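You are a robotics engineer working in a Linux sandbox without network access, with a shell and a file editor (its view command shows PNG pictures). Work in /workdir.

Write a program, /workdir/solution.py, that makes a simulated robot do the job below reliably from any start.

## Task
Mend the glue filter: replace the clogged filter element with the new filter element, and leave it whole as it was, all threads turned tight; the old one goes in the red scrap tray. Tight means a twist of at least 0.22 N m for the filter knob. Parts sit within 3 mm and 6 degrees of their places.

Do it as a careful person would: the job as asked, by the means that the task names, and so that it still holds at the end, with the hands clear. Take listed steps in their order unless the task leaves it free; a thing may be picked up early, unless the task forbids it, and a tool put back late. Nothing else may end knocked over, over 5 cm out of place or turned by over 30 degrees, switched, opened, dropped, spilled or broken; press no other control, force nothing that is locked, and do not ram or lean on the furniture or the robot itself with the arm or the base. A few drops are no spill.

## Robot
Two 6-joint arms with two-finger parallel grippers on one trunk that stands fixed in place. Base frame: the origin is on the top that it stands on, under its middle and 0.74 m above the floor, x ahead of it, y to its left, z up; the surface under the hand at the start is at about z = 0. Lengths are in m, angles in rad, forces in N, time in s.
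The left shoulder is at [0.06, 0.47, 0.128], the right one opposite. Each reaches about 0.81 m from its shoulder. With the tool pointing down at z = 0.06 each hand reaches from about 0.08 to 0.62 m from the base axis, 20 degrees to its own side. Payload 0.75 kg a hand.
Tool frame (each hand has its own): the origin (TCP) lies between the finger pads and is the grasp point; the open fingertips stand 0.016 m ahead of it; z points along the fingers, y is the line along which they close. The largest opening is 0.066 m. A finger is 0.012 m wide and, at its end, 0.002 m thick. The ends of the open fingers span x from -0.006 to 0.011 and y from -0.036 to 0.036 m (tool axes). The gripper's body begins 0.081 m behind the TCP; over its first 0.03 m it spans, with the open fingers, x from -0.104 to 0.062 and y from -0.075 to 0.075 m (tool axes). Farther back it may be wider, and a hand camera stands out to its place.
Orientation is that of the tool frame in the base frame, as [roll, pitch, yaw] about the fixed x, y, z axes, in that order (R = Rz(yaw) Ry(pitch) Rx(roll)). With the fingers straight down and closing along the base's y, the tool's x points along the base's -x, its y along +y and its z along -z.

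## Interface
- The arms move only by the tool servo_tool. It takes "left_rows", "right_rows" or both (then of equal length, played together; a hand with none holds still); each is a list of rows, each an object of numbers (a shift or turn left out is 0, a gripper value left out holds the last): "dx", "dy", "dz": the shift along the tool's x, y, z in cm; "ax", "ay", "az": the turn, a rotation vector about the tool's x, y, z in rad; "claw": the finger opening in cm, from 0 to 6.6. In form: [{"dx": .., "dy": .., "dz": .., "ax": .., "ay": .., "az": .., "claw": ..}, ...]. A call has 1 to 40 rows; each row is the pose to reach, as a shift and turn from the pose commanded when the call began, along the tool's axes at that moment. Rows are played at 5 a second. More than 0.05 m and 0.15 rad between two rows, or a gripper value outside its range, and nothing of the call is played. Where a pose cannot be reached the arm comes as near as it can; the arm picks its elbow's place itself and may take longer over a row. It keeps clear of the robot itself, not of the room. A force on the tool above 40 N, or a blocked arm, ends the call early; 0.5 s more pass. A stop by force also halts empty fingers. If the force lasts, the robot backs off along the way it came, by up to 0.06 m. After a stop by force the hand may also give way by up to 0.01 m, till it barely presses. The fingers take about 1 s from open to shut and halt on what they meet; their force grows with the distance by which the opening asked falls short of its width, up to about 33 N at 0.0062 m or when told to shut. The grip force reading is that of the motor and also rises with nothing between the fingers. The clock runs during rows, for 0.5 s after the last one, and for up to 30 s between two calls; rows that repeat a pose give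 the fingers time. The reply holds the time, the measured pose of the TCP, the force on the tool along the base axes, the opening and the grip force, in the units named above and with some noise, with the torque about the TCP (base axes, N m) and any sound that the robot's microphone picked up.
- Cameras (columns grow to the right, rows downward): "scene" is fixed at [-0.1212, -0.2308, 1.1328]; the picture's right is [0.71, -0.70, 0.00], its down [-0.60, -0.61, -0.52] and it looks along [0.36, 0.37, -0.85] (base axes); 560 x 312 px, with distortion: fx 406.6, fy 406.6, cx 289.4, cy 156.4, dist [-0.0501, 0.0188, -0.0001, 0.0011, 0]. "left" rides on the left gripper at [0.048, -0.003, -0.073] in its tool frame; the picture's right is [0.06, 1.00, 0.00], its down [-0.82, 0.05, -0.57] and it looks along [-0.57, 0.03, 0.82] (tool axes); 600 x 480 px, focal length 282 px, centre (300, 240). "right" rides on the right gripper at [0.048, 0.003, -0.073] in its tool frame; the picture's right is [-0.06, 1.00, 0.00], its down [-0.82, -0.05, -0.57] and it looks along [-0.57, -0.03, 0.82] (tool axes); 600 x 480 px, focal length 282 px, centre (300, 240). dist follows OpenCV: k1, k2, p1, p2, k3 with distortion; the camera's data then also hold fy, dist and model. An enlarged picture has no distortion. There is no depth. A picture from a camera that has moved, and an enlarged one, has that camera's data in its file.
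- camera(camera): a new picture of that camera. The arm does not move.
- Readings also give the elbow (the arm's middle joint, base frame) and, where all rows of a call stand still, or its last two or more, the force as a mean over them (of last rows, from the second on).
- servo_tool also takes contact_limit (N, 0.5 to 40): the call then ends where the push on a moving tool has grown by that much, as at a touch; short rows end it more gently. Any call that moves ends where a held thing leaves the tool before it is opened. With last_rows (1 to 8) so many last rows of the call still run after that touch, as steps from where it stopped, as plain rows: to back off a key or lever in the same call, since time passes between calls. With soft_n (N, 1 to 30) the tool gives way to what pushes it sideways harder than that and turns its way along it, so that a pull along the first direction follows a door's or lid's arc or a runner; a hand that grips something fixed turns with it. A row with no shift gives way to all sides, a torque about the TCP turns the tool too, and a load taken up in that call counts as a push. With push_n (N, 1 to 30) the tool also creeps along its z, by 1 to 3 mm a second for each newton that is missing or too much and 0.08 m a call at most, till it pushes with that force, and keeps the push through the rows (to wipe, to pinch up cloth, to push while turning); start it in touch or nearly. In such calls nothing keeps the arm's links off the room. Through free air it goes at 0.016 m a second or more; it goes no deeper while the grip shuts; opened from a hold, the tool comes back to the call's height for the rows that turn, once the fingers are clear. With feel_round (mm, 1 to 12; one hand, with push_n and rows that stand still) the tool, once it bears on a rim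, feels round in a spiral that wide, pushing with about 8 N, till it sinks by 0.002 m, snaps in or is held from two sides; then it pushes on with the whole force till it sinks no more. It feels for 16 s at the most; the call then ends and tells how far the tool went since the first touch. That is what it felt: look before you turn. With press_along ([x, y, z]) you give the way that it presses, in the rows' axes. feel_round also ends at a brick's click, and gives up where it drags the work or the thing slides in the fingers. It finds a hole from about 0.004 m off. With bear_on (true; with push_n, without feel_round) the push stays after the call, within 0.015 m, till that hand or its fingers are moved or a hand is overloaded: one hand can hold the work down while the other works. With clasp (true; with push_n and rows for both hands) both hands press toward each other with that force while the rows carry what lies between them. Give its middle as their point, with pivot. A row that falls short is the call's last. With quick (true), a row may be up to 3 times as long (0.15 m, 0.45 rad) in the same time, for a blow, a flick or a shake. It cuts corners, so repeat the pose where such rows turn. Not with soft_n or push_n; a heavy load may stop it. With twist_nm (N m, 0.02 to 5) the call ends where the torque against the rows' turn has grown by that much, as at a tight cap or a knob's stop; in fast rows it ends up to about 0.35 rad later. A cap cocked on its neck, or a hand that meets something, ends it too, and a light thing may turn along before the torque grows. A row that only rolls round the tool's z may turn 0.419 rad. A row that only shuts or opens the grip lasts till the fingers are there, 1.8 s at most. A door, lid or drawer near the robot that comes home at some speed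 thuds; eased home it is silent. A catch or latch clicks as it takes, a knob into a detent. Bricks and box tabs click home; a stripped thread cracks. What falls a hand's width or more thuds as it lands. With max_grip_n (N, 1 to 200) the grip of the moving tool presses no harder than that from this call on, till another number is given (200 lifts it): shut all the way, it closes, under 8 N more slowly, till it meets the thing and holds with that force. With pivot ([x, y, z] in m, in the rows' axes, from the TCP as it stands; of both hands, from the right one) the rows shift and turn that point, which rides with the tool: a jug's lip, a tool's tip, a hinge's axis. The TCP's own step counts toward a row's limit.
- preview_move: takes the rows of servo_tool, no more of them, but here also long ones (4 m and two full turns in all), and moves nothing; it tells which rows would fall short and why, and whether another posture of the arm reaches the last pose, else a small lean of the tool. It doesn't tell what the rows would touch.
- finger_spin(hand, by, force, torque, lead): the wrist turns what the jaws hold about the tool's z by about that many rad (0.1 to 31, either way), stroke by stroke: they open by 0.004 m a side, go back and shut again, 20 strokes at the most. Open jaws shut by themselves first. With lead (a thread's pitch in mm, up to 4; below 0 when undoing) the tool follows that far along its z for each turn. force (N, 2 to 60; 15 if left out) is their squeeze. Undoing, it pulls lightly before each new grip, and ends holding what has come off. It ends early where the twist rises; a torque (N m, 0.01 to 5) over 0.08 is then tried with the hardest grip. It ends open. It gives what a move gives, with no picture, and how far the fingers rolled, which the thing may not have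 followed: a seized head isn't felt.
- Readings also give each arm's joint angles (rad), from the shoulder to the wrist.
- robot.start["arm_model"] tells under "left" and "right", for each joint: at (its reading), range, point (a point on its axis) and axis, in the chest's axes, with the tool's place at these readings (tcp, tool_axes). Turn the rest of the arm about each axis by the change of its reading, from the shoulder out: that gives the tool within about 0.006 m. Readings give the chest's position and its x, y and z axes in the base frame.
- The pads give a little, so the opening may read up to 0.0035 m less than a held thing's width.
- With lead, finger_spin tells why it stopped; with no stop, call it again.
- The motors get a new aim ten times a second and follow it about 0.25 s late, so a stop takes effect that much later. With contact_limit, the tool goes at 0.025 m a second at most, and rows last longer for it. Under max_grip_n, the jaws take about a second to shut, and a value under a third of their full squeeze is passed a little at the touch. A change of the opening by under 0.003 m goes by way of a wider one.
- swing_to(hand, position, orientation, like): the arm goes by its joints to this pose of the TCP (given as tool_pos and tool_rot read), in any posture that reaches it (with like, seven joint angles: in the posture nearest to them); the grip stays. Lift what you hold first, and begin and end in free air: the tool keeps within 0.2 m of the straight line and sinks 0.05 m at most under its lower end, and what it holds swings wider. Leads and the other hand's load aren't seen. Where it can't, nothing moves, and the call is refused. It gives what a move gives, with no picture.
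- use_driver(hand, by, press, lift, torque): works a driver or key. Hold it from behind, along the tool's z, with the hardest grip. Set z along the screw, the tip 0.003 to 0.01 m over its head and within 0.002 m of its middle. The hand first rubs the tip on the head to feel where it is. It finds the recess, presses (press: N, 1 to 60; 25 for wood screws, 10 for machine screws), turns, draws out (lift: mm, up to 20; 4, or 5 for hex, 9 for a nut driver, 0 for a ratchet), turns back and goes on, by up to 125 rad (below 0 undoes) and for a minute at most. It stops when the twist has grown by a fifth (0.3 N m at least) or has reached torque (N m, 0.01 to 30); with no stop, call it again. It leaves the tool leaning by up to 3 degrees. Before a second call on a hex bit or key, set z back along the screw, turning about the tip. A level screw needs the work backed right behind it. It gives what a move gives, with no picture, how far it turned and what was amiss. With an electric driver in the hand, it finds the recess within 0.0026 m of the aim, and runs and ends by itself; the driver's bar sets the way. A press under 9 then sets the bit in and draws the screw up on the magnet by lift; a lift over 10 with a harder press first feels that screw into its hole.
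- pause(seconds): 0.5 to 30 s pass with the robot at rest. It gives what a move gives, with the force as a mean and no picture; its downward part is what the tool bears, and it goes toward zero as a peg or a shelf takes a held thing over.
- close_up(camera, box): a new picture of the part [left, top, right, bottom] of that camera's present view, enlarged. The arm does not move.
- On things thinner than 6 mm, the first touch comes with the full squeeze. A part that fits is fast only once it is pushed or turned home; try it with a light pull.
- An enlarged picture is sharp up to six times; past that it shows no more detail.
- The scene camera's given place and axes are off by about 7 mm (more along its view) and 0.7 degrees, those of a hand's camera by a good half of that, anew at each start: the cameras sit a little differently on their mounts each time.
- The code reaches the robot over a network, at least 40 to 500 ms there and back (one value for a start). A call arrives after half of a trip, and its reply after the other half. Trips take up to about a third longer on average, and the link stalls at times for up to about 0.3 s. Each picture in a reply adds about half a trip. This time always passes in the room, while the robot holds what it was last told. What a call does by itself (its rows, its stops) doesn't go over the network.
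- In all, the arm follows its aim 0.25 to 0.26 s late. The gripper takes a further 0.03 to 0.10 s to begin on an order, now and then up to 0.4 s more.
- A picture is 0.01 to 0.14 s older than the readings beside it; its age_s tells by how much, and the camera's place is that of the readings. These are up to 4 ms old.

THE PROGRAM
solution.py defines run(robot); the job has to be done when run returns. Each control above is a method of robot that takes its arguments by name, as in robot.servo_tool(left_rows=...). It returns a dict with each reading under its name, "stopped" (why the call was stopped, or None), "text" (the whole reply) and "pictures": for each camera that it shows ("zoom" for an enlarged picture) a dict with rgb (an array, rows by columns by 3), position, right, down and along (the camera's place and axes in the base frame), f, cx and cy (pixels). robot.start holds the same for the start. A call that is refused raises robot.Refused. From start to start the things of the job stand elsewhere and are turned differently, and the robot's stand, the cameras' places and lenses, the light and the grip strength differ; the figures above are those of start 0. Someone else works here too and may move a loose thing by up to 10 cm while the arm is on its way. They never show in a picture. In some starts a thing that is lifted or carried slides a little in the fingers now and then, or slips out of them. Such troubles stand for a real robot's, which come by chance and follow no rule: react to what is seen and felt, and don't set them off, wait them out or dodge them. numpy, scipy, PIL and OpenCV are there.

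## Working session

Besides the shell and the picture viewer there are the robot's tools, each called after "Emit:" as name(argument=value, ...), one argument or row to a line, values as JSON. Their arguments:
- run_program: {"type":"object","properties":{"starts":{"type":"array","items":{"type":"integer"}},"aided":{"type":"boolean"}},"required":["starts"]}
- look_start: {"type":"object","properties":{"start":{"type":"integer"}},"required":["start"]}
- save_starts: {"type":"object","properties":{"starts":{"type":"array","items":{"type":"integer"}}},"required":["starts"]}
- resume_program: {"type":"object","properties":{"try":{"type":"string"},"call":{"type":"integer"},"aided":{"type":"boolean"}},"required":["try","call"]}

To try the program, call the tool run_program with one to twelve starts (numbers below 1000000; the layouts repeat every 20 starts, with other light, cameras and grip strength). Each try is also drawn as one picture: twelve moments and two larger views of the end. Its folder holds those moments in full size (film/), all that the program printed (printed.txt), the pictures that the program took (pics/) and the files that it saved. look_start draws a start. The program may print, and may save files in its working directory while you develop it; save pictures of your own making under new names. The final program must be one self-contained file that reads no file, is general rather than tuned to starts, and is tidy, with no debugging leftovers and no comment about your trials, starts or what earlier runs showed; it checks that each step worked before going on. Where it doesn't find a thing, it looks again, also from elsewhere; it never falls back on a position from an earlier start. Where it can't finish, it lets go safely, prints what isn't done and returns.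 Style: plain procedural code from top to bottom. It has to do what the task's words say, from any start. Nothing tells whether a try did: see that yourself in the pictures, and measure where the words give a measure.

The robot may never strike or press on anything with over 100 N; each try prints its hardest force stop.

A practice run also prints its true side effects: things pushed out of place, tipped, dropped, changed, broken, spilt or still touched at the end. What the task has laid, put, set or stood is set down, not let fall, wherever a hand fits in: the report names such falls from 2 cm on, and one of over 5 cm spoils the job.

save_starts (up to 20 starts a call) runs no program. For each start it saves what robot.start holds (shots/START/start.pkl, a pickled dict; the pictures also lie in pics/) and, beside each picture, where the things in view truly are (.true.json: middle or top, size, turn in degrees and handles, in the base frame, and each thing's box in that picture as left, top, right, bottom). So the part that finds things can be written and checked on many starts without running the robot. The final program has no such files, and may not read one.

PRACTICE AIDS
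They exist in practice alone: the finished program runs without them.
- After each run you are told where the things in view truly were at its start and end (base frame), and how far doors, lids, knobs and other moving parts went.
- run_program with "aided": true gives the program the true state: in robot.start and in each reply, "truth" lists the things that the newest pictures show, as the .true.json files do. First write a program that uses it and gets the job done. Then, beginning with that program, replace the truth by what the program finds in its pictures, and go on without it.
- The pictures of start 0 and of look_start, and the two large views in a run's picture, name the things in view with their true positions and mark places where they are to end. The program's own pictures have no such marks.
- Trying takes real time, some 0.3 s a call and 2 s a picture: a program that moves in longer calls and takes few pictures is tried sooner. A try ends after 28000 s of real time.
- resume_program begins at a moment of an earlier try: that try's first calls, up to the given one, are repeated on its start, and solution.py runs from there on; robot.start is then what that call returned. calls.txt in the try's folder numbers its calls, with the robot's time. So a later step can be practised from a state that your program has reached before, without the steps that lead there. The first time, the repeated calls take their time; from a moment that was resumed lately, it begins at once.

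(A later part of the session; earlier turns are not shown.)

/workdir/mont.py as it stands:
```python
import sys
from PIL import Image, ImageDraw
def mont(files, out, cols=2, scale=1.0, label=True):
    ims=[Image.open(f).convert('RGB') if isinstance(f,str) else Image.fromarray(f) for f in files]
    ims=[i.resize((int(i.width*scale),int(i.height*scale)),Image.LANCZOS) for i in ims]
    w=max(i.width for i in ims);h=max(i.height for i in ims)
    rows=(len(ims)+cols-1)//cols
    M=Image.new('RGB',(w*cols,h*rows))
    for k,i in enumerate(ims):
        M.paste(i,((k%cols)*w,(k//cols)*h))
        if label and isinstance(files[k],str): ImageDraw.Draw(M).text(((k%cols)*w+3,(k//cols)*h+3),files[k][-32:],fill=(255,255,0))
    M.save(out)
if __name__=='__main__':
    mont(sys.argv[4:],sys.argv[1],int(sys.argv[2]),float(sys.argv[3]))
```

```bash
cd /workdir && ls && wc -l src/*.py dbg.py lib.py && cat src/00_head.py src/05_parts.py src/10_arm.py
```

```text
an_fr.py
an_tr.py
build.sh
cal0.pkl
cal0.py
cal1.py
calsets.pkl
dbg.py
dv.py
e1.py
e2.py
edge0.py
exp_common.py
fing0.py
kin0.py
last.sh
lib.py
lib0.py
mont.py
old_arm.py
pics
plot.py
runs
shots
solution.py
src
start0
t_cal.py
t_fit.py
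t_model.py
t_model2.py
t_play.py
t_reach.py
t_scene.py
t_tint.py
th_left.pkl
th_right.pkl
v
    7 src/00_head.py
   27 src/05_parts.py
  243 src/10_arm.py
  315 src/20_vision.py
   79 src/30_room.py
  121 src/40_calib.py
   33 dbg.py
   26 lib.py
  851 total
import itertools

import cv2
import numpy as np
from scipy.optimize import least_squares
from scipy.spatial.transform import Rotation


# ---------------------------------------------------------------- what the things are like

# shape: cylinders (radius, from, to, colour) above the part's foot; hole: radius of the hole in its top;
# seat: height of its foot in the whole filter; pinch: height of the fingertips above its foot; squeeze in N.
PARTS = {
    "knob": {"shape": [(0.0100, 0.0, 0.009, None), (0.0174, 0.009, 0.023, "dark")], "hole": 0.0042,
             "seat": 0.143, "pinch": 0.012, "width": 0.034, "squeeze": 20},
    "washer": {"shape": [(0.0120, 0.0, 0.005, "red")], "hole": 0.0048,
               "seat": 0.139, "pinch": 0.0016, "width": 0.024, "squeeze": 15},
    "housing": {"shape": [(0.0270, 0.0, 0.0945, "blue"), (0.0080, 0.0945, 0.104, "blue")], "hole": 0.005,
                "seat": 0.035, "pinch": 0.069, "width": 0.054, "squeeze": 25},
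    "disc": {"shape": [(0.0180, 0.0, 0.003, "dark"), (0.0100, 0.003, 0.014, "dark")], "hole": 0.0048,
             "seat": 0.111, "pinch": 0.006, "width": 0.020, "squeeze": 15},
    "gasket": {"shape": [(0.0170, 0.0, 0.008, "green")], "hole": 0.005,
               "seat": 0.103, "pinch": 0.0038, "width": 0.034, "squeeze": 12},
    "old element": {"shape": [(0.0170, 0.0, 0.060, "brown")], "hole": 0.0093,
                    "seat": 0.043, "pinch": 0.042, "width": 0.033, "squeeze": 12},
    "new element": {"shape": [(0.0170, 0.0, 0.004, "blue"), (0.0162, 0.004, 0.056, None),
                              (0.0170, 0.056, 0.060, "blue")], "hole": 0.0093,
                    "seat": 0.043, "pinch": 0.042, "width": 0.033, "squeeze": 12},
}
ROD_TOP, ROD_RADIUS, PITCH = 0.157, 0.004, 0.00125
SCREWS = np.array([(x, y, 0.0065) for x in (-0.065, 0.065) for y in (-0.035, 0.035)])
TRAY_FLOOR, TRAY_RIM = 0.004, 0.035
FINGERTIP = np.array([0.0028, 0.0, 0.0158])
WIDEST = 0.066

# ---------------------------------------------------------------- arm model

JOINTS = [0, 1, 3, 4, 5, 6]
UP = np.array([0.0, 0.0, 1.0])
# Calibration: offsets of five joints, sag of three, shift and turn of the camera, shift of the base, the filter's yaw.
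OFFSETS, SAG, SHIFT, TURN, BASE, YAW = slice(0, 5), slice(5, 8), slice(8, 11), slice(11, 14), slice(14, 16), 16
CAL_SPREAD = np.array([0.02] * 2 + [0.04] * 3 + [0.02] * 3 + [0.005] * 3 + [0.008] * 3 + [0.03] * 2 + [1.0])
JOINT_SCATTER = np.array([0.001, 0.002, 0.002, 0.002, 0.0025, 0.002])
RUN_UP = np.array([0.003, 0.007, 0.010, 0.012, 0.013, 0.012])


def turn(vector):
    return cv2.Rodrigues(np.asarray(vector, float))[0]


def turn_of(matrix):
    return Rotation.from_matrix(matrix).as_rotvec()


def squared(matrix):
    u, _, vt = np.linalg.svd(np.array(matrix, float))
    return u @ vt


def unit(vector):
    return vector / np.maximum(np.linalg.norm(vector, axis=-1, keepdims=True), 1e-12)


def apart(a, b):
    """Distance as seen from above."""
    return float(np.hypot(a[0] - b[0], a[1] - b[1]))


def angle_between(a, b):
    return float(np.arccos(np.clip(a @ b, -1.0, 1.0)))


def pointing_down(heading, lean=0.0):
    """Tool axes for fingers down and a camera that looks toward heading; lean tips the fingers that way."""
    return turn(UP * heading) @ np.diag([-1.0, 1.0, -1.0]) @ turn([0.0, -lean, 0.0])


def bearing(arm, place):
    return float(np.arctan2(place[1] - arm["base"][1], place[0] - arm["base"][0]))


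def level(heading):
    return np.array([np.cos(heading), np.sin(heading), 0.0])


def forward(arm, q):
    """Tool place, tool axes and Jacobian at joint angles q."""
    rot, shift, axes, points = np.eye(3), np.zeros(3), [], []
    for axis, point, angle in zip(arm["axes"], arm["points"], q - arm["zero"]):
        axes.append(rot @ axis)
        points.append(rot @ point + shift)
        rot = rot @ turn(axis * angle)
        shift = points[-1] - rot @ point
    place = rot @ arm["tcp"] + shift
    jac = np.vstack([np.cross(axes, place - np.array(points)).T, np.array(axes).T])
    return place, rot @ arm["tool"], jac


def true_forward(arm, q):
    """Where the tool really is when the joints read q."""
    lever = -forward(arm, q)[2][2]
    q = q + np.r_[0.0, arm["cal"][OFFSETS]]
    q[[1, 2, 4]] += arm["cal"][SAG] * (lever[[1, 2, 4]] - [0.45, 0.3, 0.0])
    place, axes, jac = forward(arm, q)
    return place + np.r_[arm["cal"][BASE], 0.0], axes, jac


def inverse(arm, place, axes, q, model=true_forward):
    """Joint angles near q for a tool pose, and how far they miss it."""
    for _ in range(30):
        p, r, jac = model(arm, q)
        miss = np.r_[place - p, turn_of(axes @ r.T)]
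        if np.linalg.norm(miss) < 2e-5:
            break
        step = np.linalg.solve(jac.T @ jac + 1e-5 * np.eye(6), jac.T @ miss)
        q = np.clip(q + step * min(1.0, 0.4 / max(np.abs(step).max(), 1e-9)), *arm["range"].T)
    return q, float(np.linalg.norm(miss))


def reaches(arm, place, axes):
    """Whether the arm gets to this pose with its elbow still well bent."""
    guess = np.array([bearing(arm, place) * arm["axes"][0, 2], 0.2, 1.3, 0.0, 1.5, 0.0])
    _, unrolled, jac = forward(arm, guess)
    guess[5] = turn_of(axes @ unrolled.T) @ jac[3:, 5]
    q, miss = inverse(arm, place, axes, guess)
    return miss < 1e-3 and q[2] > 0.4


def tool_pose(arm):
    return true_forward(arm, arm["q"])[:2]


def picture_axes(picture):
    return squared(np.array([picture["right"], picture["down"], picture["along"]]).T)


def make_arm(robot, side):
    start = robot.start
    model, chest = start["arm_model"][side], np.array(start["chest position"])
    arm = {"robot": robot, "side": side, "zero": np.array(model["at"])[JOINTS],
           "points": np.array(model["point"])[JOINTS] + chest, "axes": unit(np.array(model["axis"])[JOINTS]),
           "range": np.array(model["range"])[JOINTS] + [0.05, -0.05], "tcp": np.array(model["tcp"]) + chest,
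           "tool": squared(np.array(model["tool_axes"]).T), "cal": np.zeros(len(CAL_SPREAD)), "held": None,
           "friction": np.zeros((6, 2)), "doubt": np.tile(np.diag([0.003, 0.0015]) ** 2, (6, 1, 1))}
    arm["base"] = arm["points"][1]
    read(arm, start)
    place, axes, _ = forward(arm, arm["q"])
    picture = start["pictures"][side]
    arm["mount"] = axes.T @ (picture["position"] - place), axes.T @ picture_axes(picture)
    arm["white"] = table_colour(picture["rgb"])
    return arm


def read(arm, reply):
    side = arm["side"]
    axes = Rotation.from_euler("xyz", reply[side + "_tool_rot"]).as_matrix()
    angles = np.array(reply[side + "_joint angles"])[JOINTS]
    arm["q"] = inverse(arm, np.array(reply[side + "_tool_pos"]), axes, angles, forward)[0]
    arm["opening"] = reply[side + "_gripper_width"]
    arm["reply"] = reply


# ---------------------------------------------------------------- moving

def friction_band(arm, q):
    """Middle and half width of the band in which a joint's aim may lie without moving the joint."""
    lever = -forward(arm, q)[2][2]
    middle = np.array([0.0, 0.005 - 0.05 * lever[1], -0.031 * lever[2], 0.0, 0.001, 0.0])
    half = np.array([0.0030, 0.005 + 0.03 * abs(lever[1]), 0.024 * abs(lever[2]), 0.0035, 0.005, 0.0045])
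    return middle + arm["friction"][:, 0], half + arm["friction"][:, 1]


def learn_friction(arm, aim, ways):
    """A joint that has just run had its aim on the band's edge: a Kalman step on middle and width."""
    middle, half = friction_band(arm, arm["q"])
    surprise = aim - arm["q"] - middle - ways * half
    for j in np.flatnonzero(ways):
        doubt, row = arm["doubt"][j] + np.diag([0.0005, 0.0002]) ** 2, np.array([1.0, ways[j]])
        gain = doubt @ row / (row @ doubt @ row + JOINT_SCATTER[j] ** 2)
        arm["friction"][j] += gain * np.clip(surprise[j], -0.008, 0.008)
        arm["doubt"][j] = doubt - np.outer(gain, row @ doubt)


def fix_aim(arm):
    """Give the arm an aim that is known outright, where it stands; rows only ever count from the last aim."""
    arm["aim"], arm["lost"] = arm["q"] + friction_band(arm, arm["q"])[0], False
    place, axes, _ = forward(arm, arm["aim"])
    read(arm, arm["robot"].swing_to(hand=arm["side"], position=place.tolist(),
                                    orientation=Rotation.from_matrix(axes).as_euler("xyz").tolist()))


def play(arm, aims, claws=(), **options):
    """Play joint aims as rows, with the openings in claws (by row); False if the call was stopped."""
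    place, axes, _ = forward(arm, arm["aim"])
    rows = []
    for aim in aims:
        p, r, _ = forward(arm, aim)
        values = np.r_[100 * axes.T @ (p - place), turn_of(axes.T @ r)]
        rows.append(dict(zip(("dx", "dy", "dz", "ax", "ay", "az"), values.tolist())))
    for index, opening in claws:
        rows[index]["claw"] = 100 * opening
    reply = arm["robot"].servo_tool(**{arm["side"] + "_rows": rows}, **options)
    read(arm, reply)
    arm["aim"] = aims[-1]
    if reply["stopped"]:
        arm["aim"], arm["lost"] = arm["q"] + friction_band(arm, arm["q"])[0], True
    trace(arm, "play")
    return not reply["stopped"]


def follow(arm, path, claw=None, free=True):
    """Run the joints along a path of wanted readings. Each aim is led by its joint's friction, and eased back
    to the middle of the band at the end, so that the joint doesn't creep on."""
    path = list(path) + [path[-1]] * 3
    last, ways, run, aims = arm["q"], np.zeros(6), np.zeros(6), []
    for q in path:
        going = np.abs(q - last) > 0.0007
        now = np.where(going, np.sign(q - last), ways)
        run = np.where(now == ways, run, 0.0) + going * np.abs(q - last)
        ways, last = now, np.where(going, q, last)
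        middle, half = friction_band(arm, q)
        aims.append(q + middle + ways * half)
    aims.append(path[-1] + middle)
    for first in range(0, len(aims), 40):
        if not play(arm, aims[first:first + 40], [] if claw is None or first else [(0, claw)]):
            return False
    trace(arm, "follow", ways=ways * (run > 0.004), goal=path[-1], edge=aims[-2], free=free)
    if free and not arm["lost"]:
        learn_friction(arm, aims[-2], ways * (run > 0.004))
    return True


def between(start, end, step):
    """Poses along the straight way from one pose to another, the last included."""
    swing = turn_of(end[1] @ start[1].T)
    count = int(max(np.linalg.norm(end[0] - start[0]) / step, np.linalg.norm(swing) / 0.1)) + 1
    return [(start[0] + share * (end[0] - start[0]), turn(share * swing) @ start[1])
            for share in np.arange(1, count + 1) / count]


def joint_path(arm, poses):
    path = [arm["q"]]
    for place, axes in poses:
        path.append(inverse(arm, place, axes, path[-1])[0])
    return path[1:]


def move(arm, place, axes=None, step=0.02, **options):
    start = tool_pose(arm)
    return follow(arm, joint_path(arm, between(start, (place, start[1] if axes is None else axes), step)), **options)


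def settle(arm, place, axes, near=0.0005, rise=0.001, tries=8):
    """Bring the tool to a pose with as few joints as will do; they stick and slip, so it can take a few goes."""
    weight = np.array([1 / near, 1 / near, 1 / rise, 50.0, 50.0, 50.0])
    for left in range(tries, -1, -1):
        p, r, jac = true_forward(arm, arm["q"])
        miss = weight * np.r_[place - p, turn_of(axes @ r.T)]
        if max(np.hypot(*miss[:2]), abs(miss[2]), np.linalg.norm(miss[3:])) < 1.0:
            return True
        if not left:
            return False
        choices = []
        for chosen in map(np.array, itertools.product((False, True), repeat=6)):
            if chosen.any():
                a, step = weight[:, None] * jac[:, chosen], np.zeros(6)
                step[chosen] = np.linalg.lstsq(a, miss, rcond=None)[0]
                cost = np.sum((a @ step[chosen] - miss) ** 2) + 0.4 * np.sum((a * JOINT_SCATTER[chosen]) ** 2)
                choices.append((cost, step))
        step = min(choices, key=lambda choice: choice[0])[1]
        goal = arm["q"] + step
        run_up = np.sign(step) * np.maximum(np.abs(step), RUN_UP)
        follow(arm, [goal - share * run_up for share in (1.0, 1.0, 0.5, 0.0)])


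def jaws(arm, opening, force=None):
    play(arm, [arm["aim"]], [(0, opening)], **({} if force is None else {"max_grip_n": force}))
```

```bash
cd /workdir && cat src/20_vision.py
```

```text
# ---------------------------------------------------------------- pictures

def table_colour(rgb):
    pixels = rgb[::4, ::4].reshape(-1, 3).astype(float)
    pixels = pixels[np.ptp(pixels, axis=1) < 0.3 * pixels.max(axis=1)]
    return np.median(pixels[pixels.sum(axis=1) >= np.percentile(pixels.sum(axis=1), 60)], axis=0)


def view_of(picture, white):
    """A picture without distortion, in which the bare table is white, with its camera."""
    rgb = np.ascontiguousarray(picture["rgb"])
    f, centre = picture["f"], np.array([picture["cx"], picture["cy"]]) - 0.5
    if "dist" in picture:
        lens = np.array([[f, 0, centre[0]], [0, picture.get("fy", f), centre[1]], [0, 0, 1]])
        rgb = cv2.undistort(rgb, lens, np.array(picture["dist"], float), None, np.where(np.eye(3) * lens > 1, f, lens))
    return {"image": (rgb / white).astype(np.float32), "f": f, "centre": centre, "tints": {},
            "eye": np.array(picture["position"]), "axes": picture_axes(picture)}


def place_camera(arm, view):
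    """Put a hand's view where the calibration says that it was taken."""
    place, axes, _ = true_forward(arm, view["q"])
    view["tool"] = place, axes
    view["eye"] = place + axes @ (arm["mount"][0] + arm["cal"][SHIFT])
    view["axes"] = axes @ turn(arm["cal"][TURN]) @ arm["mount"][1]
    return view


def box_around(view, points, size):
    """The box of a picture's own proportions that holds these points."""
    pixels = np.clip(project(view, np.array(points)), 0, size)
    low, high = pixels.min(axis=0), pixels.max(axis=0)
    half = size / 2 * np.clip(np.max((high - low) / size), 0.2, 1.0)
    middle = np.clip((low + high) / 2, half, size - half)
    return np.round(np.r_[middle - half, middle + half]).astype(int).tolist()


def hand_view(arm, points=None):
    """A new picture from the hand's camera, enlarged round the points if any are given."""
    robot, side = arm["robot"], arm["side"]
    if points is None:
        picture = robot.camera(camera=side)["pictures"][side]
    else:
        whole = robot.start["pictures"][side]
        now = place_camera(arm, {"q": arm["q"], "f": whole["f"], "centre": np.array([whole["cx"], whole["cy"]])})
        box = box_around(now, points, np.array(whole["rgb"].shape[1::-1]))
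        picture = robot.close_up(camera=side, box=box)["pictures"]["zoom"]
    return hand_view_of(arm, picture)


def hand_view_of(arm, picture):
    view = view_of(picture, arm["white"])
    axes = view["axes"] @ arm["mount"][1].T
    view["q"] = inverse(arm, view["eye"] - axes @ arm["mount"][0], axes, arm["q"], forward)[0]
    view["opening"] = arm["opening"]
    keep(arm, picture, view)
    return place_camera(arm, view)


def scene_view(robot, points=None):
    whole = robot.start["pictures"]["scene"]
    white = table_colour(whole["rgb"])
    if points is None:
        return view_of(robot.camera(camera="scene")["pictures"]["scene"], white)
    box = box_around(view_of(whole, white), points, np.array(whole["rgb"].shape[1::-1]))
    return view_of(robot.close_up(camera="scene", box=box)["pictures"]["zoom"], white)


def project(view, points):
    local = (points - view["eye"]) @ view["axes"]
    return view["centre"] + view["f"] * local[..., :2] / np.maximum(local[..., 2:], 1e-3)


def on_plane(view, pixel, z):
    ray = view["axes"] @ np.r_[(pixel - view["centre"]) / view["f"], 1.0]
    return view["eye"] + ray * (z - view["eye"][2]) / min(ray[2], -0.05)


def scale_at(view, points):
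    """Pixels to the metre."""
    return view["f"] / np.maximum((points - view["eye"]) @ view["axes"][:, 2], 1e-3)


def sample(image, pixels, outside=0.0):
    pixels = np.clip(pixels, -9, 9999).astype(np.float32)
    return cv2.remap(image, pixels[..., 0], pixels[..., 1], cv2.INTER_LINEAR, borderValue=(outside,) * 3)


def ramp(value, low, high):
    return np.clip((value - low) / (high - low), 0.0, 1.0)


def lead(a, b):
    return (a - b) / (a + b + 0.1)


def tint(view, colour):
    """For each pixel, from 0 to 1, how much it looks like that colour."""
    if not view["tints"]:
        r, g, b = cv2.split(cv2.GaussianBlur(view["image"], (0, 0), 0.6))
        most, least = np.maximum.reduce([r, g, b]), np.minimum.reduce([r, g, b])
        grey, blue = ramp(lead(most, least), 0.3, 0.2), lead(b, r) * ramp(lead(b, g), -0.01, 0.02)
        view["tints"] = {"blue": 0.6 * ramp(blue, 0.035, 0.07) + 0.4 * ramp(blue, 0.15, 0.25),
                         "green": ramp(lead(g, np.maximum(r, b)), 0.07, 0.17),
                         "red": ramp(lead(r, g), 0.2, 0.32),
                         "dark": ramp(most, 0.55, 0.4) * grey,
                         "brown": ramp(b, 0.65, 0.5) * ramp(lead(r, b), -0.08, -0.03),
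                         "table": ramp(least, 0.55, 0.7) * ramp(lead(most, least), 0.12, 0.07)}
    return view["tints"][colour]


def unblocked(view):
    """For each pixel, 1 unless a finger fills it."""
    if "open" not in view:
        view["open"] = np.ones(view["image"].shape[:2], np.float32)
        for side in (-1, 1) if "tool" in view else ():
            corners = np.array([(-0.003, -0.0007, 0.0165), (0.009, -0.0007, 0.0165), (-0.034, 0.008, -0.07),
                                (0.022, 0.028, -0.044), (0.024, 0.1, -0.044), (-0.034, 0.2, -0.07)])
            corners[:, 1] = side * (corners[:, 1] + view["opening"] / 2)
            pixels = project(view, view["tool"][0] + corners @ view["tool"][1].T)
            cv2.fillConvexPoly(view["open"], cv2.convexHull(np.round(pixels).astype(np.int32)), 0.0)
    return view["open"]


def from_above(view, image, middle, reach, cell):
    """A square of the level plane through middle, redrawn from above with x down the rows, and its points."""
    steps = np.arange(-round(reach / cell), round(reach / cell) + 1) * cell
    points = middle + np.stack(np.meshgrid(steps, steps, [0.0], indexing="ij"), axis=-1)[:, :, 0]
    return sample(image, project(view, points)), points


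# ---------------------------------------------------------------- outlines

def covered(points, eye, cylinder, behind):
    """Which points a cylinder hides from the eye or, with behind, also backs; all in the cylinder's own axes."""
    radius, low, high, _ = cylinder
    rays = eye - points
    ends = np.sort((np.array([[low + 2e-4], [high - 2e-4]]) - points[:, 2]) / (rays[:, 2] + 1e-9), axis=0)
    first = ends[0] if behind else np.maximum(ends[0], 0.0)
    nearest = -np.sum(points[:, :2] * rays[:, :2], axis=1) / (np.sum(rays[:, :2] ** 2, axis=1) + 1e-12)
    spots = points[:, :2] + np.clip(nearest, first, ends[1])[:, None] * rays[:, :2]
    return (first < ends[1]) & (np.linalg.norm(spots, axis=1) < radius)


def circle(radius, z, way):
    """Edge marks (point, tangent, outward) round a rim, way being the outward direction as (radial, axial)."""
    angles = np.linspace(0, 2 * np.pi, int(np.clip(4000 * radius, 28, 90)), endpoint=False)
    radial = np.stack([np.cos(angles), np.sin(angles), 0 * angles], axis=1)
    return np.stack([radius * radial + z * UP, np.cross(UP, radial), way[0] * radial + way[1] * UP], axis=1)


def outline(view, part, foot, axis, hole=False):
    """Edge marks of a part against what lies behind it, counted from its foot."""
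    sideways = unit(np.cross(axis, view["eye"] - foot) + 1e-9)
    frame = np.array([np.cross(sideways, axis), sideways, axis])
    eye, marks = frame @ (view["eye"] - foot), []
    for cylinder in part["shape"]:
        radius, low, high, colour = cylinder
        if colour is None:
            continue
        own = []
        for z, way in ((low, -1.0), (high, 1.0)):
            rim = circle(radius, z, (1.0, way))
            own.extend(rim[(rim[:, 0, 0] * eye[0] > radius ** 2) != (way * (eye[2] - z) > 0)])
        for side in (-1, 1) if eye[0] > 1.3 * radius else ():
            radial = level(side * np.arccos(radius / eye[0]))
            own.extend((radius * radial + z * UP, UP, radial) for z in np.arange(low + 0.002, high - 0.001, 0.003))
        own = np.array(own).reshape(-1, 3, 3)
        for other in part["shape"]:
            if other is not cylinder:
                own = own[~covered(own[:, 0], eye, other, other[3] == colour)]
        marks.extend(own)
    if hole and eye[2] > height(part):
        marks.extend(circle(part["hole"], height(part), (-1.0, 0.0)))
    marks = np.array(marks).reshape(-1, 3, 3) @ frame
    if "tool" in view and len(marks):
        points = foot + marks[:, 0]
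        in_front = np.abs((points - view["tool"][0]) @ view["tool"][1][:, 1]) < view["opening"] / 2 + 0.001
        seen = sample(unblocked(view), project(view, points)[None], 1.0)[0] > 0.5
        marks = marks[seen | (in_front & (colour_of(part) not in ("dark", "brown")))]
    return marks


def height(part):
    return part["shape"][-1][2]


def radius_of(part):
    return max(cylinder[0] for cylinder in part["shape"])


def colour_of(part):
    return part["shape"][-1][3]


def normals_of(view, marks, origin):
    """The marks' pixels and outward normals in the picture."""
    pixels = project(view, origin + marks[:, 0])
    along, out = (project(view, origin + marks[:, 0] + 1e-4 * marks[:, k]) - pixels for k in (1, 2))
    normals = unit(along[:, ::-1] * [1, -1])
    return pixels, normals * np.where(np.sum(normals * out, axis=1) < 0, -1.0, 1.0)[:, None]


def lattice(reach, step, ways):
    """All shifts up to reach along each of the ways."""
    steps = np.arange(-round(reach / step), round(reach / step) + 1) * step
    return np.array(list(itertools.product(steps, repeat=len(ways)))) @ np.array(ways)


def best_shift(view, marks, origin, colour, shifts, slack):
    """The shift with which the marks best have the colour inside them and not outside, and its score up to 1."""
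    if len(marks) < 12:
        return 0.0, np.zeros(3)
    normals = normals_of(view, marks, origin)[1]
    normals = normals * np.maximum(slack * scale_at(view, origin + marks[:, 0]), 1.0)[:, None]
    pixels = project(view, origin + marks[:, 0] + shifts[:, None])
    inside, outside = sample(tint(view, colour), pixels - normals), sample(tint(view, colour), pixels + normals, 1.0)
    scores = np.mean(inside * (1.0 - outside), axis=1)
    good = scores >= scores.max() - 0.02
    return float(scores.max()), shifts[good].mean(axis=0) if np.ptp(shifts[good], axis=0).max() < 6 * slack \
        else shifts[scores.argmax()]


def find_edges(view, marks, origin, colour, reach):
    """Look up to reach across each mark for the colour's edge: which were found, their pixels, and their normals
    in metres to the pixel."""
    pixels, normals = normals_of(view, marks, origin)
    scales = scale_at(view, origin + marks[:, 0])
    steps = np.linspace(-1.5, 1.5, 49)
    offsets = steps * np.maximum(reach * scales, 2.0)[:, None]
    lines = pixels[:, None] + offsets[..., None] * normals[:, None]
    sideways = normals[:, None, ::-1] * [1, -1]
    profile = sum(sample(view["image"], lines + k * sideways, np.nan) for k in (-1, 0, 1)) / 3
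    profile = cv2.blur(np.nan_to_num(profile), (3, 1))
    jump = np.linalg.norm(profile[:, 4:] - profile[:, :-4], axis=2)
    inside, outside = (sample(tint(view, colour), lines[:, 2:-2] + k * normals[:, None]) for k in (-3, 3))
    merit = jump * inside * (1.3 - outside) * np.exp(-0.5 * steps[2:-2] ** 2)
    rows, peak = np.arange(len(marks)), np.argmax(merit[:, 4:-4], axis=1) + 4
    around = peak[:, None] + np.arange(-4, 5)
    weights = np.maximum(jump[rows[:, None], around] - 0.6 * jump[rows, peak][:, None], 0.0) + 1e-9
    offset = np.sum(weights * offsets[rows[:, None], around + 2], axis=1) / weights.sum(axis=1)
    within = np.all((lines >= 1) & (lines <= np.array(view["image"].shape[1::-1]) - 2), axis=(1, 2))
    found = within & (jump[rows, peak] > 0.05) & (inside[rows, peak] > 0.5)
    return found, (pixels + offset[:, None] * normals)[found], (normals / scales[:, None])[found]


def edge_misses(view, points, pixels, normals, reach):
    """How far, in metres, points lie off their edges, with strays counting less."""
    misses = np.sum((project(view, points) - pixels) * normals, axis=1)
    return misses / (1.0 + (4.0 * misses / reach) ** 2) ** 0.3


def fit(view, part, foot, axis, spread, reaches=(0.003, 0.0015, 0.0008)):
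    """Refine a part's foot and axis on its edges; spread is the doubt sideways, in height and in tilt.
    Also gives the share of its outline that is borne out."""
    spread, state, share = np.array(spread)[[0, 0, 1, 2, 2, 2]], np.zeros(6), 0.0
    arm = height(part) / 2 * axis

    def pose(x):
        return foot + arm + x[:3] - turn(x[3:]) @ arm, turn(x[3:])

    for reach in reaches:
        origin, rot = pose(state)
        marks = outline(view, part, origin, rot @ axis, hole=reach < 0.002)
        if len(marks) < 12:
            return foot, axis, 0.0
        found, pixels, normals = find_edges(view, marks, origin, colour_of(part), reach)
        points = marks[found, 0] @ rot

        def misses(x):
            origin, rot = pose(x)
            return np.r_[edge_misses(view, origin + points @ rot.T, pixels, normals, reach) / 0.0003, x / spread]

        result = least_squares(misses, state, x_scale=spread, max_nfev=15)
        state, share = result.x, np.sum(np.abs(result.fun[:-6]) < 1.1) / len(marks)
    origin, rot = pose(state)
    return origin, rot @ axis, share


def sightings(view, part, z=0.0, axes=(UP,)):
    """Where the part may be in a picture, resting at height z with one of the axes: (score, foot, axis), best first."""
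    colour, radius, found = colour_of(part), radius_of(part), []
    mask = (tint(view, colour) * unblocked(view) > 0.7).astype(np.uint8)
    _, _, stats, centres = cv2.connectedComponentsWithStats(mask)
    for area, centre, axis in ((a, c, axis) for a, c in zip(stats[1:, 4], centres[1:]) for axis in axes):
        lift = z + radius * np.hypot(*axis[:2]) + max(0.0, -axis[2]) * height(part)
        middle = on_plane(view, centre, lift + 0.6 * height(part) * axis[2])
        size = area / scale_at(view, middle) ** 2
        if 0.6 * radius ** 2 < size < 8 * radius * (radius + height(part)) and apart(middle, np.zeros(3)) < 0.7:
            foot, slack = middle - 0.6 * height(part) * axis, max(0.0015, 0.07 * radius)
            for reach, step in ((0.008 + 0.6 * height(part), 2 * slack), (3 * slack, slack / 2)):
                score, shift = best_shift(view, outline(view, part, foot, axis), foot, colour,
                                          lattice(reach, step, np.eye(3)[:2]), max(slack, step))
                foot = foot + shift
            found.append((score, foot, axis))
    return sorted(found, key=lambda sighting: -sighting[0])


def tray_in(view, near, reach):
    """The middle of the largest patch of red that is about as wide as the tray, and its score up to 1."""
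    cell = 0.004
    seen = unblocked(view) * (1.0 - tint(view, "brown") * (1.0 - tint(view, "red")))
    red, points = from_above(view, tint(view, "red") * seen, np.r_[near[:2], TRAY_RIM / 2], reach + 0.12, cell)
    seen = from_above(view, seen, np.r_[near[:2], TRAY_RIM / 2], reach + 0.12, cell)[0]
    distance = cell * np.hypot(*np.mgrid[-30:31, -30:31])
    shares = []
    for kernel in (distance < 0.062, (distance > 0.08) & (distance < 0.11)):
        kernel = (kernel / kernel.sum()).astype(np.float32)
        shares.append(cv2.filter2D(red, -1, kernel, borderType=cv2.BORDER_CONSTANT) /
                      (cv2.filter2D(seen, -1, kernel, borderType=cv2.BORDER_CONSTANT) + 0.1))
    scores = shares[0] - shares[1]
    best = np.unravel_index(scores.argmax(), scores.shape)
    return float(scores[best]), np.r_[points[best][:2], TRAY_FLOOR]
```

```bash
cd /workdir && cat src/30_room.py src/40_calib.py dbg.py lib.py e2.py build.sh
```

```text
# ---------------------------------------------------------------- keeping clear

def middle_of(part):
    return part["foot"] + part["axis"] * height(part) / 2


def obstacles(world, without=()):
    """What stands about, as upright cylinders (x, y, radius, top)."""
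    x, y, _ = site = world["site"]
    things = [(0.0, 0.0, 0.047, 0.09)] + [(*arm["base"][:2], 0.11, 0.12) for arm in world["arms"]]
    if "filter" not in without:
        things += [(x, y, 0.015, ROD_TOP), (x, y, 0.052, 0.043)]
        things += [(*(site + way * 0.045 * level(world["yaw"]))[:2], 0.055, 0.03) for way in (-1, 1)]
    if "tray" not in without:
        things.append((*world["tray"][:2], 0.095, TRAY_RIM))
    for name, part in world["parts"].items():
        if name not in without and part["state"] != "held":
            lying = np.hypot(*part["axis"][:2])
            top = middle_of(part)[2] + radius_of(part) * lying + height(part) / 2 * abs(part["axis"][2])
            things.append((*middle_of(part)[:2], np.hypot(radius_of(part), height(part) / 2 * lying), top))
    return np.array(things)


def hand_points(opening, held=None):
    """Points on the fingers, the gripper's body and what it holds, in the tool's axes."""
    points = [(x, y, -0.081) for x in np.linspace(-0.104, 0.062, 9) for y in np.linspace(-0.075, 0.075, 8)]
    points += [(x, y, -0.058) for x in (0.04, 0.07) for y in (-0.02, 0.02)]
    for up, side in itertools.product(np.arange(0.0, 0.09, 0.015), (-1, 1)):
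        points += [(x, side * (opening / 2 + out), FINGERTIP[2] - up)
                   for x in (-0.004 - 0.36 * up, 0.009 + 0.2 * up) for out in (0.0, 0.003 + 0.5 * up)]
    if held is not None:
        across = unit(np.cross(held["axis"], [0.0, 1.0, 0.0]))
        points += [held["foot"] + held["axis"] * z + turn(held["axis"] * angle) @ across * radius_of(held["part"])
                   for z in (0.0, height(held["part"])) for angle in np.arange(8) * np.pi / 4]
    return np.array(points)


def clearance(things, points, place, axes):
    """The least distance from the hand to the things and to the robot's leaning camera pole."""
    x, y, z = (place + points @ axes.T).T[:, :, None]
    gaps = np.maximum(np.hypot(x - things[:, 0], y - things[:, 1]) - things[:, 2], z - things[:, 3])
    return float(min(gaps.min(), np.min(np.hypot(x + 0.3 * np.maximum(z - 0.07, 0.0), y)) - 0.022))


def travel(arm, world, place, axes, claw=None):
    """Go to a pose along a line that is drawn taut over whatever stands in the way."""
    if arm["lost"]:
        fix_aim(arm)
    start = tool_pose(arm)
    things, points = obstacles(world), hand_points(max(arm["opening"], claw or 0.0), arm["held"])
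    poses = [start] + between(start, (place, axes), 0.02)
    heights = []
    for p, r in poses:
        lifts = [lift for lift in np.arange(0.0, 0.27 - p[2], 0.004)
                 if clearance(things, points, p + lift * UP, r) > 0.012][:1]
        heights.append(p[2] + sum(lifts))
    taut = np.array(heights)
    for a, b in itertools.combinations(range(len(poses)), 2):
        taut[a:b + 1] = np.maximum(taut[a:b + 1], np.linspace(heights[a], heights[b], b - a + 1))
    route = [start]
    for pose in [(np.r_[p[:2], z], r) for (p, r), z in zip(poses, taut)] + [(place, axes)]:
        route += between(route[-1], pose, 0.025)
    if not follow(arm, joint_path(arm, route[1:]), claw):
        raise RuntimeError("the %s arm was stopped on its way: %s" % (arm["side"], arm["reply"]["stopped"]))
    arm["resting"] = False


def rest(arm, world):
    travel(arm, world, np.r_[arm["base"][:2] + [0.22, 0.0], 0.28], pointing_down(0.0))
    arm["resting"] = True


def make_way(arm, world):
    """Put the other arm out of this one's way."""
    for other in world["arms"]:
        if other is not arm and not other["resting"]:
            rest(other, world)


# ---------------------------------------------------------------- calibrating an arm on the filter

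# Views of the filter: how far the tool stands back from it, how high, how far turned, how far leaning.
CALIBRATION_VIEWS = [(0.14, 0.22, 0.0, 0.0), (0.07, 0.21, 1.1, 0.0), (0.01, 0.205, 0.0, 0.0), (0.07, 0.21, -1.1, 0.0),
                     (0.05, 0.215, 0.0, -0.25), (0.19, 0.11, 0.35, 0.3), (0.20, 0.12, -0.3, -0.05)]
WHOLE_FILTER = {"shape": [(0.012, 0.104, 0.109, None), (0.019, 0.109, 0.131, None), (0.0080, 0.0945, 0.104, None),
                          PARTS["housing"]["shape"][0]]}


def finger_marks(opening):
    """Edge marks along the tips and flanks of both fingers, in the tool's axes."""
    near, far = np.array([0.0078, opening / 2 - 0.0001, 0.0158]), np.array([-0.0021, opening / 2 - 0.0001, 0.0158])
    edges = [(far, near - far, [0, -1, 1]), (far, np.array([-0.361, 0.101, -1.0]) * 0.02, [-1, -1, 0]),
             (near + [0, 0.0018, 0], np.array([0.199, 0.441, -1.0]) * 0.012, [1, 0, 1])]
    marks = np.array([(start + share * run, unit(run), out) for start, run, out in edges
                      for share in np.linspace(0.12, 0.88, 8)])
    return np.concatenate([marks, marks * [1, -1, 1]])


def measure_fingers(arm, view, reach):
    place, axes = place_camera(arm, view)["tool"]
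    marks, shift = finger_marks(view["opening"]) @ axes.T, np.zeros(3)
    if reach > 0.002:
        shift = best_shift(view, marks, place, "dark", lattice(0.012, 0.001, axes.T), 0.0008)[1]
    found, pixels, normals = find_edges(view, marks, place + shift, "dark", reach / 2)
    view["marks"] = [("tool", marks[found, 0] @ axes, pixels, normals, 0.0004)]


def screw_marks(arm, view, site, turns):
    """The base plate's screws, each a dark socket in a bright head, tried at these turns of the plate."""
    cell = 0.0004
    grey, points = from_above(view, view["image"].mean(axis=2), site + SCREWS[0, 2] * UP, 0.09, cell)
    light = cv2.GaussianBlur(np.log(grey + 0.1), (0, 0), 1.2)
    ring = np.sort([np.roll(light, np.round(8 * level(angle)[:2]).astype(int), (0, 1))
                    for angle in np.arange(12) * np.pi / 6], axis=0)[1]
    sockets = np.maximum(ring - light, 0.0) * sample(unblocked(view), project(view, points))
    widened = cv2.dilate(sockets, np.ones((21, 21), np.uint8))
    cells = [np.round((SCREWS @ turn(UP * yaw).T)[:, :2] / cell).astype(int) + len(grey) // 2 for yaw in turns]
    best = int(np.argmax([np.minimum(widened[tuple(spots.T)], 0.5).sum() for spots in cells]))
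    screws, pixels = [], []
    for screw, (row, column) in zip(SCREWS, cells[best]):
        if widened[row, column] > 0.25:
            near = sockets[row - 10:row + 11, column - 10:column + 11]
            row, column = np.unravel_index(near.argmax(), near.shape) + np.array([row - 10, column - 10])
            patch = np.s_[row - 6:row + 7, column - 6:column + 7]
            weights = np.maximum(light[patch].min() + 0.5 * near.max() - light[patch], 0.0)[..., None]
            screws.append(screw)
            pixels.append(project(view, np.sum(weights * points[patch], axis=(0, 1)) / weights.sum()))
    normals = np.tile(np.eye(2), (len(screws), 1)) / scale_at(view, site)
    return turns[best], ("plate", np.repeat(screws, 2, axis=0).reshape(-1, 3),
                         np.repeat(pixels, 2, axis=0).reshape(-1, 2), normals, 0.00025)


def measure_filter(arm, view, site, reach):
    place_camera(arm, view)
    foot, shift = site + PARTS["housing"]["seat"] * UP, np.zeros(3)
    marks = outline(view, WHOLE_FILTER, foot, UP)
    if reach > 0.004:
        shift = best_shift(view, marks, foot, "blue", lattice(0.06, 0.002, np.eye(3)[:2]), 0.003)[1]
    found, pixels, normals = find_edges(view, marks, foot + shift, "blue", reach)
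    view["marks"] = [("stack", marks[found, 0] + foot - site, pixels, normals, 0.0016)]
    if reach < 0.004:
        knob = PARTS["knob"]
        marks = circle(knob["hole"], knob["seat"] + height(knob), (-1.0, 0.0))
        found, pixels, normals = find_edges(view, marks, site, "dark", reach)
        view["marks"].append(("stack", marks[found, 0], pixels, normals, 0.0008))
        known = arm["cal"][YAW] != 0.0
        yaw, screws = screw_marks(arm, view, site, [arm["cal"][YAW]] if known else np.arange(0.01, np.pi, 0.02))
        if known or len(screws[1]) >= 4:
            arm["cal"][YAW] = yaw
            view["marks"].append(screws)


def solve_calibration(arm, views, site, reach):
    """Fit the calibration to all marks; gives the share of them that it explains."""
    def misses(cal):
        arm["cal"], every = cal.copy(), [np.r_[cal[:YAW] / CAL_SPREAD[:YAW], (cal[YAW] - yaw) / CAL_SPREAD[YAW]]]
        for view in views:
            frames = {"tool": place_camera(arm, view)["tool"], "stack": (site, np.eye(3)),
                      "plate": (site, turn(UP * cal[YAW]))}
            for frame, points, pixels, normals, doubt in view["marks"]:
                origin, rot = frames[frame]
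                every.append(edge_misses(view, origin + points @ rot.T, pixels, normals, reach) / doubt)
        return np.concatenate(every)

    yaw = arm["cal"][YAW]
    rests = misses(least_squares(misses, arm["cal"], x_scale=CAL_SPREAD, max_nfev=8).x)
    return float(np.mean(np.abs(rests) < 1.0))


def calibrate(arm, world):
    """Learn where the hand and its camera truly are, from the fingers and from the filter seen from several sides."""
    site, views = world["site"], []
    corners = [site + screw * [1.2, 2.2, 1] for screw in SCREWS] + [site + 0.166 * UP + 0.035 * level(a) for a in range(6)]
    corners = [site + 0.095 * level(a) for a in np.arange(8) * np.pi / 4] + corners[4:]
    for back, z, swing, lean in CALIBRATION_VIEWS:
        heading = bearing(arm, site) + swing
        place, axes = site - back * level(heading) + z * UP, pointing_down(heading, lean)
        if not reaches(arm, place, axes) or clearance(obstacles(world), hand_points(WIDEST), place, axes) < 0.015:
            continue
        travel(arm, world, place, axes, WIDEST)
        if not views:
            place, axes = tool_pose(arm)
            fingers = hand_view(arm, [place + axes @ [0.0, side * 0.05, 0.01] for side in (-1, 1)])
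            for reach in (0.004, 0.002):
                measure_fingers(arm, fingers, reach)
                solve_calibration(arm, [fingers], site, reach)
        views.append(hand_view(arm, corners if views else None))
        for reach in (0.006, 0.003, 0.002):
            measure_filter(arm, views[-1], site, reach)
            solve_calibration(arm, [fingers] + views, site, 2 * reach)
    for reach in (0.002, 0.001):
        measure_fingers(arm, fingers, reach)
        for view in views:
            measure_filter(arm, view, site, reach)
        share = solve_calibration(arm, [fingers] + views, site, reach)
    arm["views"] = [fingers] + views
    print(arm["side"], "cal", np.round(arm["cal"] * 1000, 1), share, len(views))
    return share > 0.8 and len(views) >= 4


import pickle, time, os
np.set_printoptions(precision=4, suppress=True, linewidth=220)
TRACE = []; PICS = []
def trace(arm, tag, **kw):
    r = arm["reply"]; s = arm["side"]
    TRACE.append(dict(kw, tag=tag, side=s, q=arm["q"].copy(), aim=arm["aim"].copy(), bias=arm["friction"].copy(), t=r.get("t"), F=r.get(s+"_contact_force"), M=r.get(s+"_moment"), w=arm["opening"], g=r.get(s+"_gripper_force"), stopped=r["stopped"], pose=tool_pose(arm)))
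    if tag == "play":
        extra = [l for l in r["text"].split("\n") if l and not l.startswith(("left", "right", "chest", "t:"))]
        if extra or r["stopped"]: print("   !", s, r.get("t"), r["stopped"], extra)
def keep(arm, picture, view):
    PICS.append(dict(picture, side=arm["side"], q=view["q"], opening=arm["opening"], cal=arm["cal"].copy(), t=arm["reply"].get("t"), truth=LAST.get("truth"), held=None if arm["held"] is None else dict(arm["held"])))
LAST = {}
def spy(robot):
    for name in ("camera", "close_up"):
        def wrap(f):
            def g(**k):
                r = f(**k); LAST["truth"] = r.get("truth"); return r
            return g
        setattr(robot, name, wrap(getattr(robot, name)))
NAMES = {"knob": "filter knob", "washer": "fibre washer", "housing": "filter housing", "disc": "end disc", "gasket": "element gasket", "old element": "clogged filter element", "new element": "new filter element"}
def true_of(name):
    for t in LAST.get("truth") or []:
        if t["name"] == NAMES[name] and "centre" in t: return "TRUE %s foot %s tilt %s" % (t["centre"], t.get("foot_top_z"), t.get("tilt"))
    return ""
def tell(arm, tag=""):
    p, R = tool_pose(arm); r = arm["reply"]; s = arm["side"]
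    print(tag, s, "t", r.get("t"), "p", np.round(p*1000, 1), "tilt", np.round(np.degrees(R[:2, 2]), 2), "w %.1f" % (arm["opening"]*1000), "g", r.get(s+"_gripper_force"), "F", r.get(s+"_contact_force"), "M", r.get(s+"_moment"), r["stopped"] or "")
def dump(**kw):
    for p in PICS:
        if isinstance(p["rgb"], np.ndarray) and p["rgb"].ndim == 3: p["rgb"] = cv2.imencode(".png", p["rgb"])[1]
    pickle.dump(dict(kw, trace=TRACE, pics=PICS), open("trace.pkl", "wb"))
import glob
exec("".join(open(f).read() for f in sorted(glob.glob('/workdir/src/*.py')))+open('/workdir/dbg.py').read())
from mont import mont
class Fake:
    def __init__(s,i): s.start=pickle.load(open(f'/workdir/shots/{i}/start.pkl','rb'))
def draw(view,part,foot,axis,im=None,reach=0.0008):
    im=np.clip(view['image']*170,0,255).astype(np.uint8).copy() if im is None else im
    m=outline(view,part,foot,axis,True)
    if len(m):
        for u in project(view,foot+m[:,0]): cv2.circle(im,tuple(np.round(u*16).astype(int).tolist()),14,(255,255,0),-1,cv2.LINE_AA,4)
        f,px,n=find_edges(view,m,foot,colour_of(part),reach)
        for u in px: cv2.circle(im,tuple(np.round(u*16).astype(int).tolist()),14,(255,0,255),-1,cv2.LINE_AA,4)
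    return im
def load(run):
    d=pickle.load(open(glob.glob(f'/workdir/runs/{run}/trace.pkl')[0],'rb'))
    for p in d['pics']: p['rgb']=cv2.imdecode(p['rgb'],1)
    return d
def arms_of(run):
    F=Fake(0); n=int(run.split('start')[1]); import json
    if not os.path.exists(f'/workdir/shots/{n}'): return load(run)['arms']
    F=Fake(n); return {s:make_arm(F,s) for s in ('left','right')}
def revive(a,p,cal=None):
    a['q']=p['q']; a['opening']=p['opening']; a['cal']=(p['cal'] if cal is None else cal).copy(); return hand_view_of(a,p)
def show(v): return np.clip(v['image']*170,0,255).astype(np.uint8).copy()
def dots(im,px,col,r=14):
    for u in px: cv2.circle(im,tuple(np.round(np.clip(u,-99,999)*16).astype(int).tolist()),r,col,-1,cv2.LINE_AA,4)

def run(robot):
    spy(robot)
    arms=[make_arm(robot,s) for s in ("left","right")]
    scene=view_of(robot.start["pictures"]["scene"],table_colour(robot.start["pictures"]["scene"]["rgb"]))
    site=sightings(scene,PARTS["housing"],0.035)[0][1]*[1,1,0]
    parts={n:dict(p,foot=site+p["seat"]*UP,axis=UP,state="on rod") for n,p in PARTS.items()}
    parts["new element"].update(foot=sightings(scene,PARTS["new element"])[0][1],state="on table")
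    world=dict(arms=arms,site=site,yaw=np.pi/2,tray=tray_in(scene,site,0.6)[1],parts=parts)
    for a in arms: fix_aim(a); a["resting"]=False
    rng=np.random.default_rng(1)
    try:
        a=min(arms,key=lambda a:apart(a["base"],site))
        make_way(a,world); calibrate(a,world); tell(a,"cal done")
        D=pointing_down(bearing(a,site)); p=site+0.21*UP-0.02*level(bearing(a,site))
        travel(a,world,p,D); q0=a["q"].copy()
        corners = [site + 0.095 * level(k) for k in np.arange(8) * np.pi / 4] + [site + 0.166 * UP + 0.035 * level(k) for k in range(6)]
        for k in range(24):
            w=rng.choice([-1,1],6)
            follow(a,[q0-w*s*0.02 for s in (0.5,1,1,0.7,0.3,0)]); hand_view(a,corners); PICS[-1]["ways"]=w
    finally: dump(site=site)
#!/bin/bash
# build.sh [extra file]: development build with the tracing helpers
cd /workdir; cat src/*.py dbg.py $1 > solution.py; python3 -c "import ast;ast.parse(open('solution.py').read())"
```

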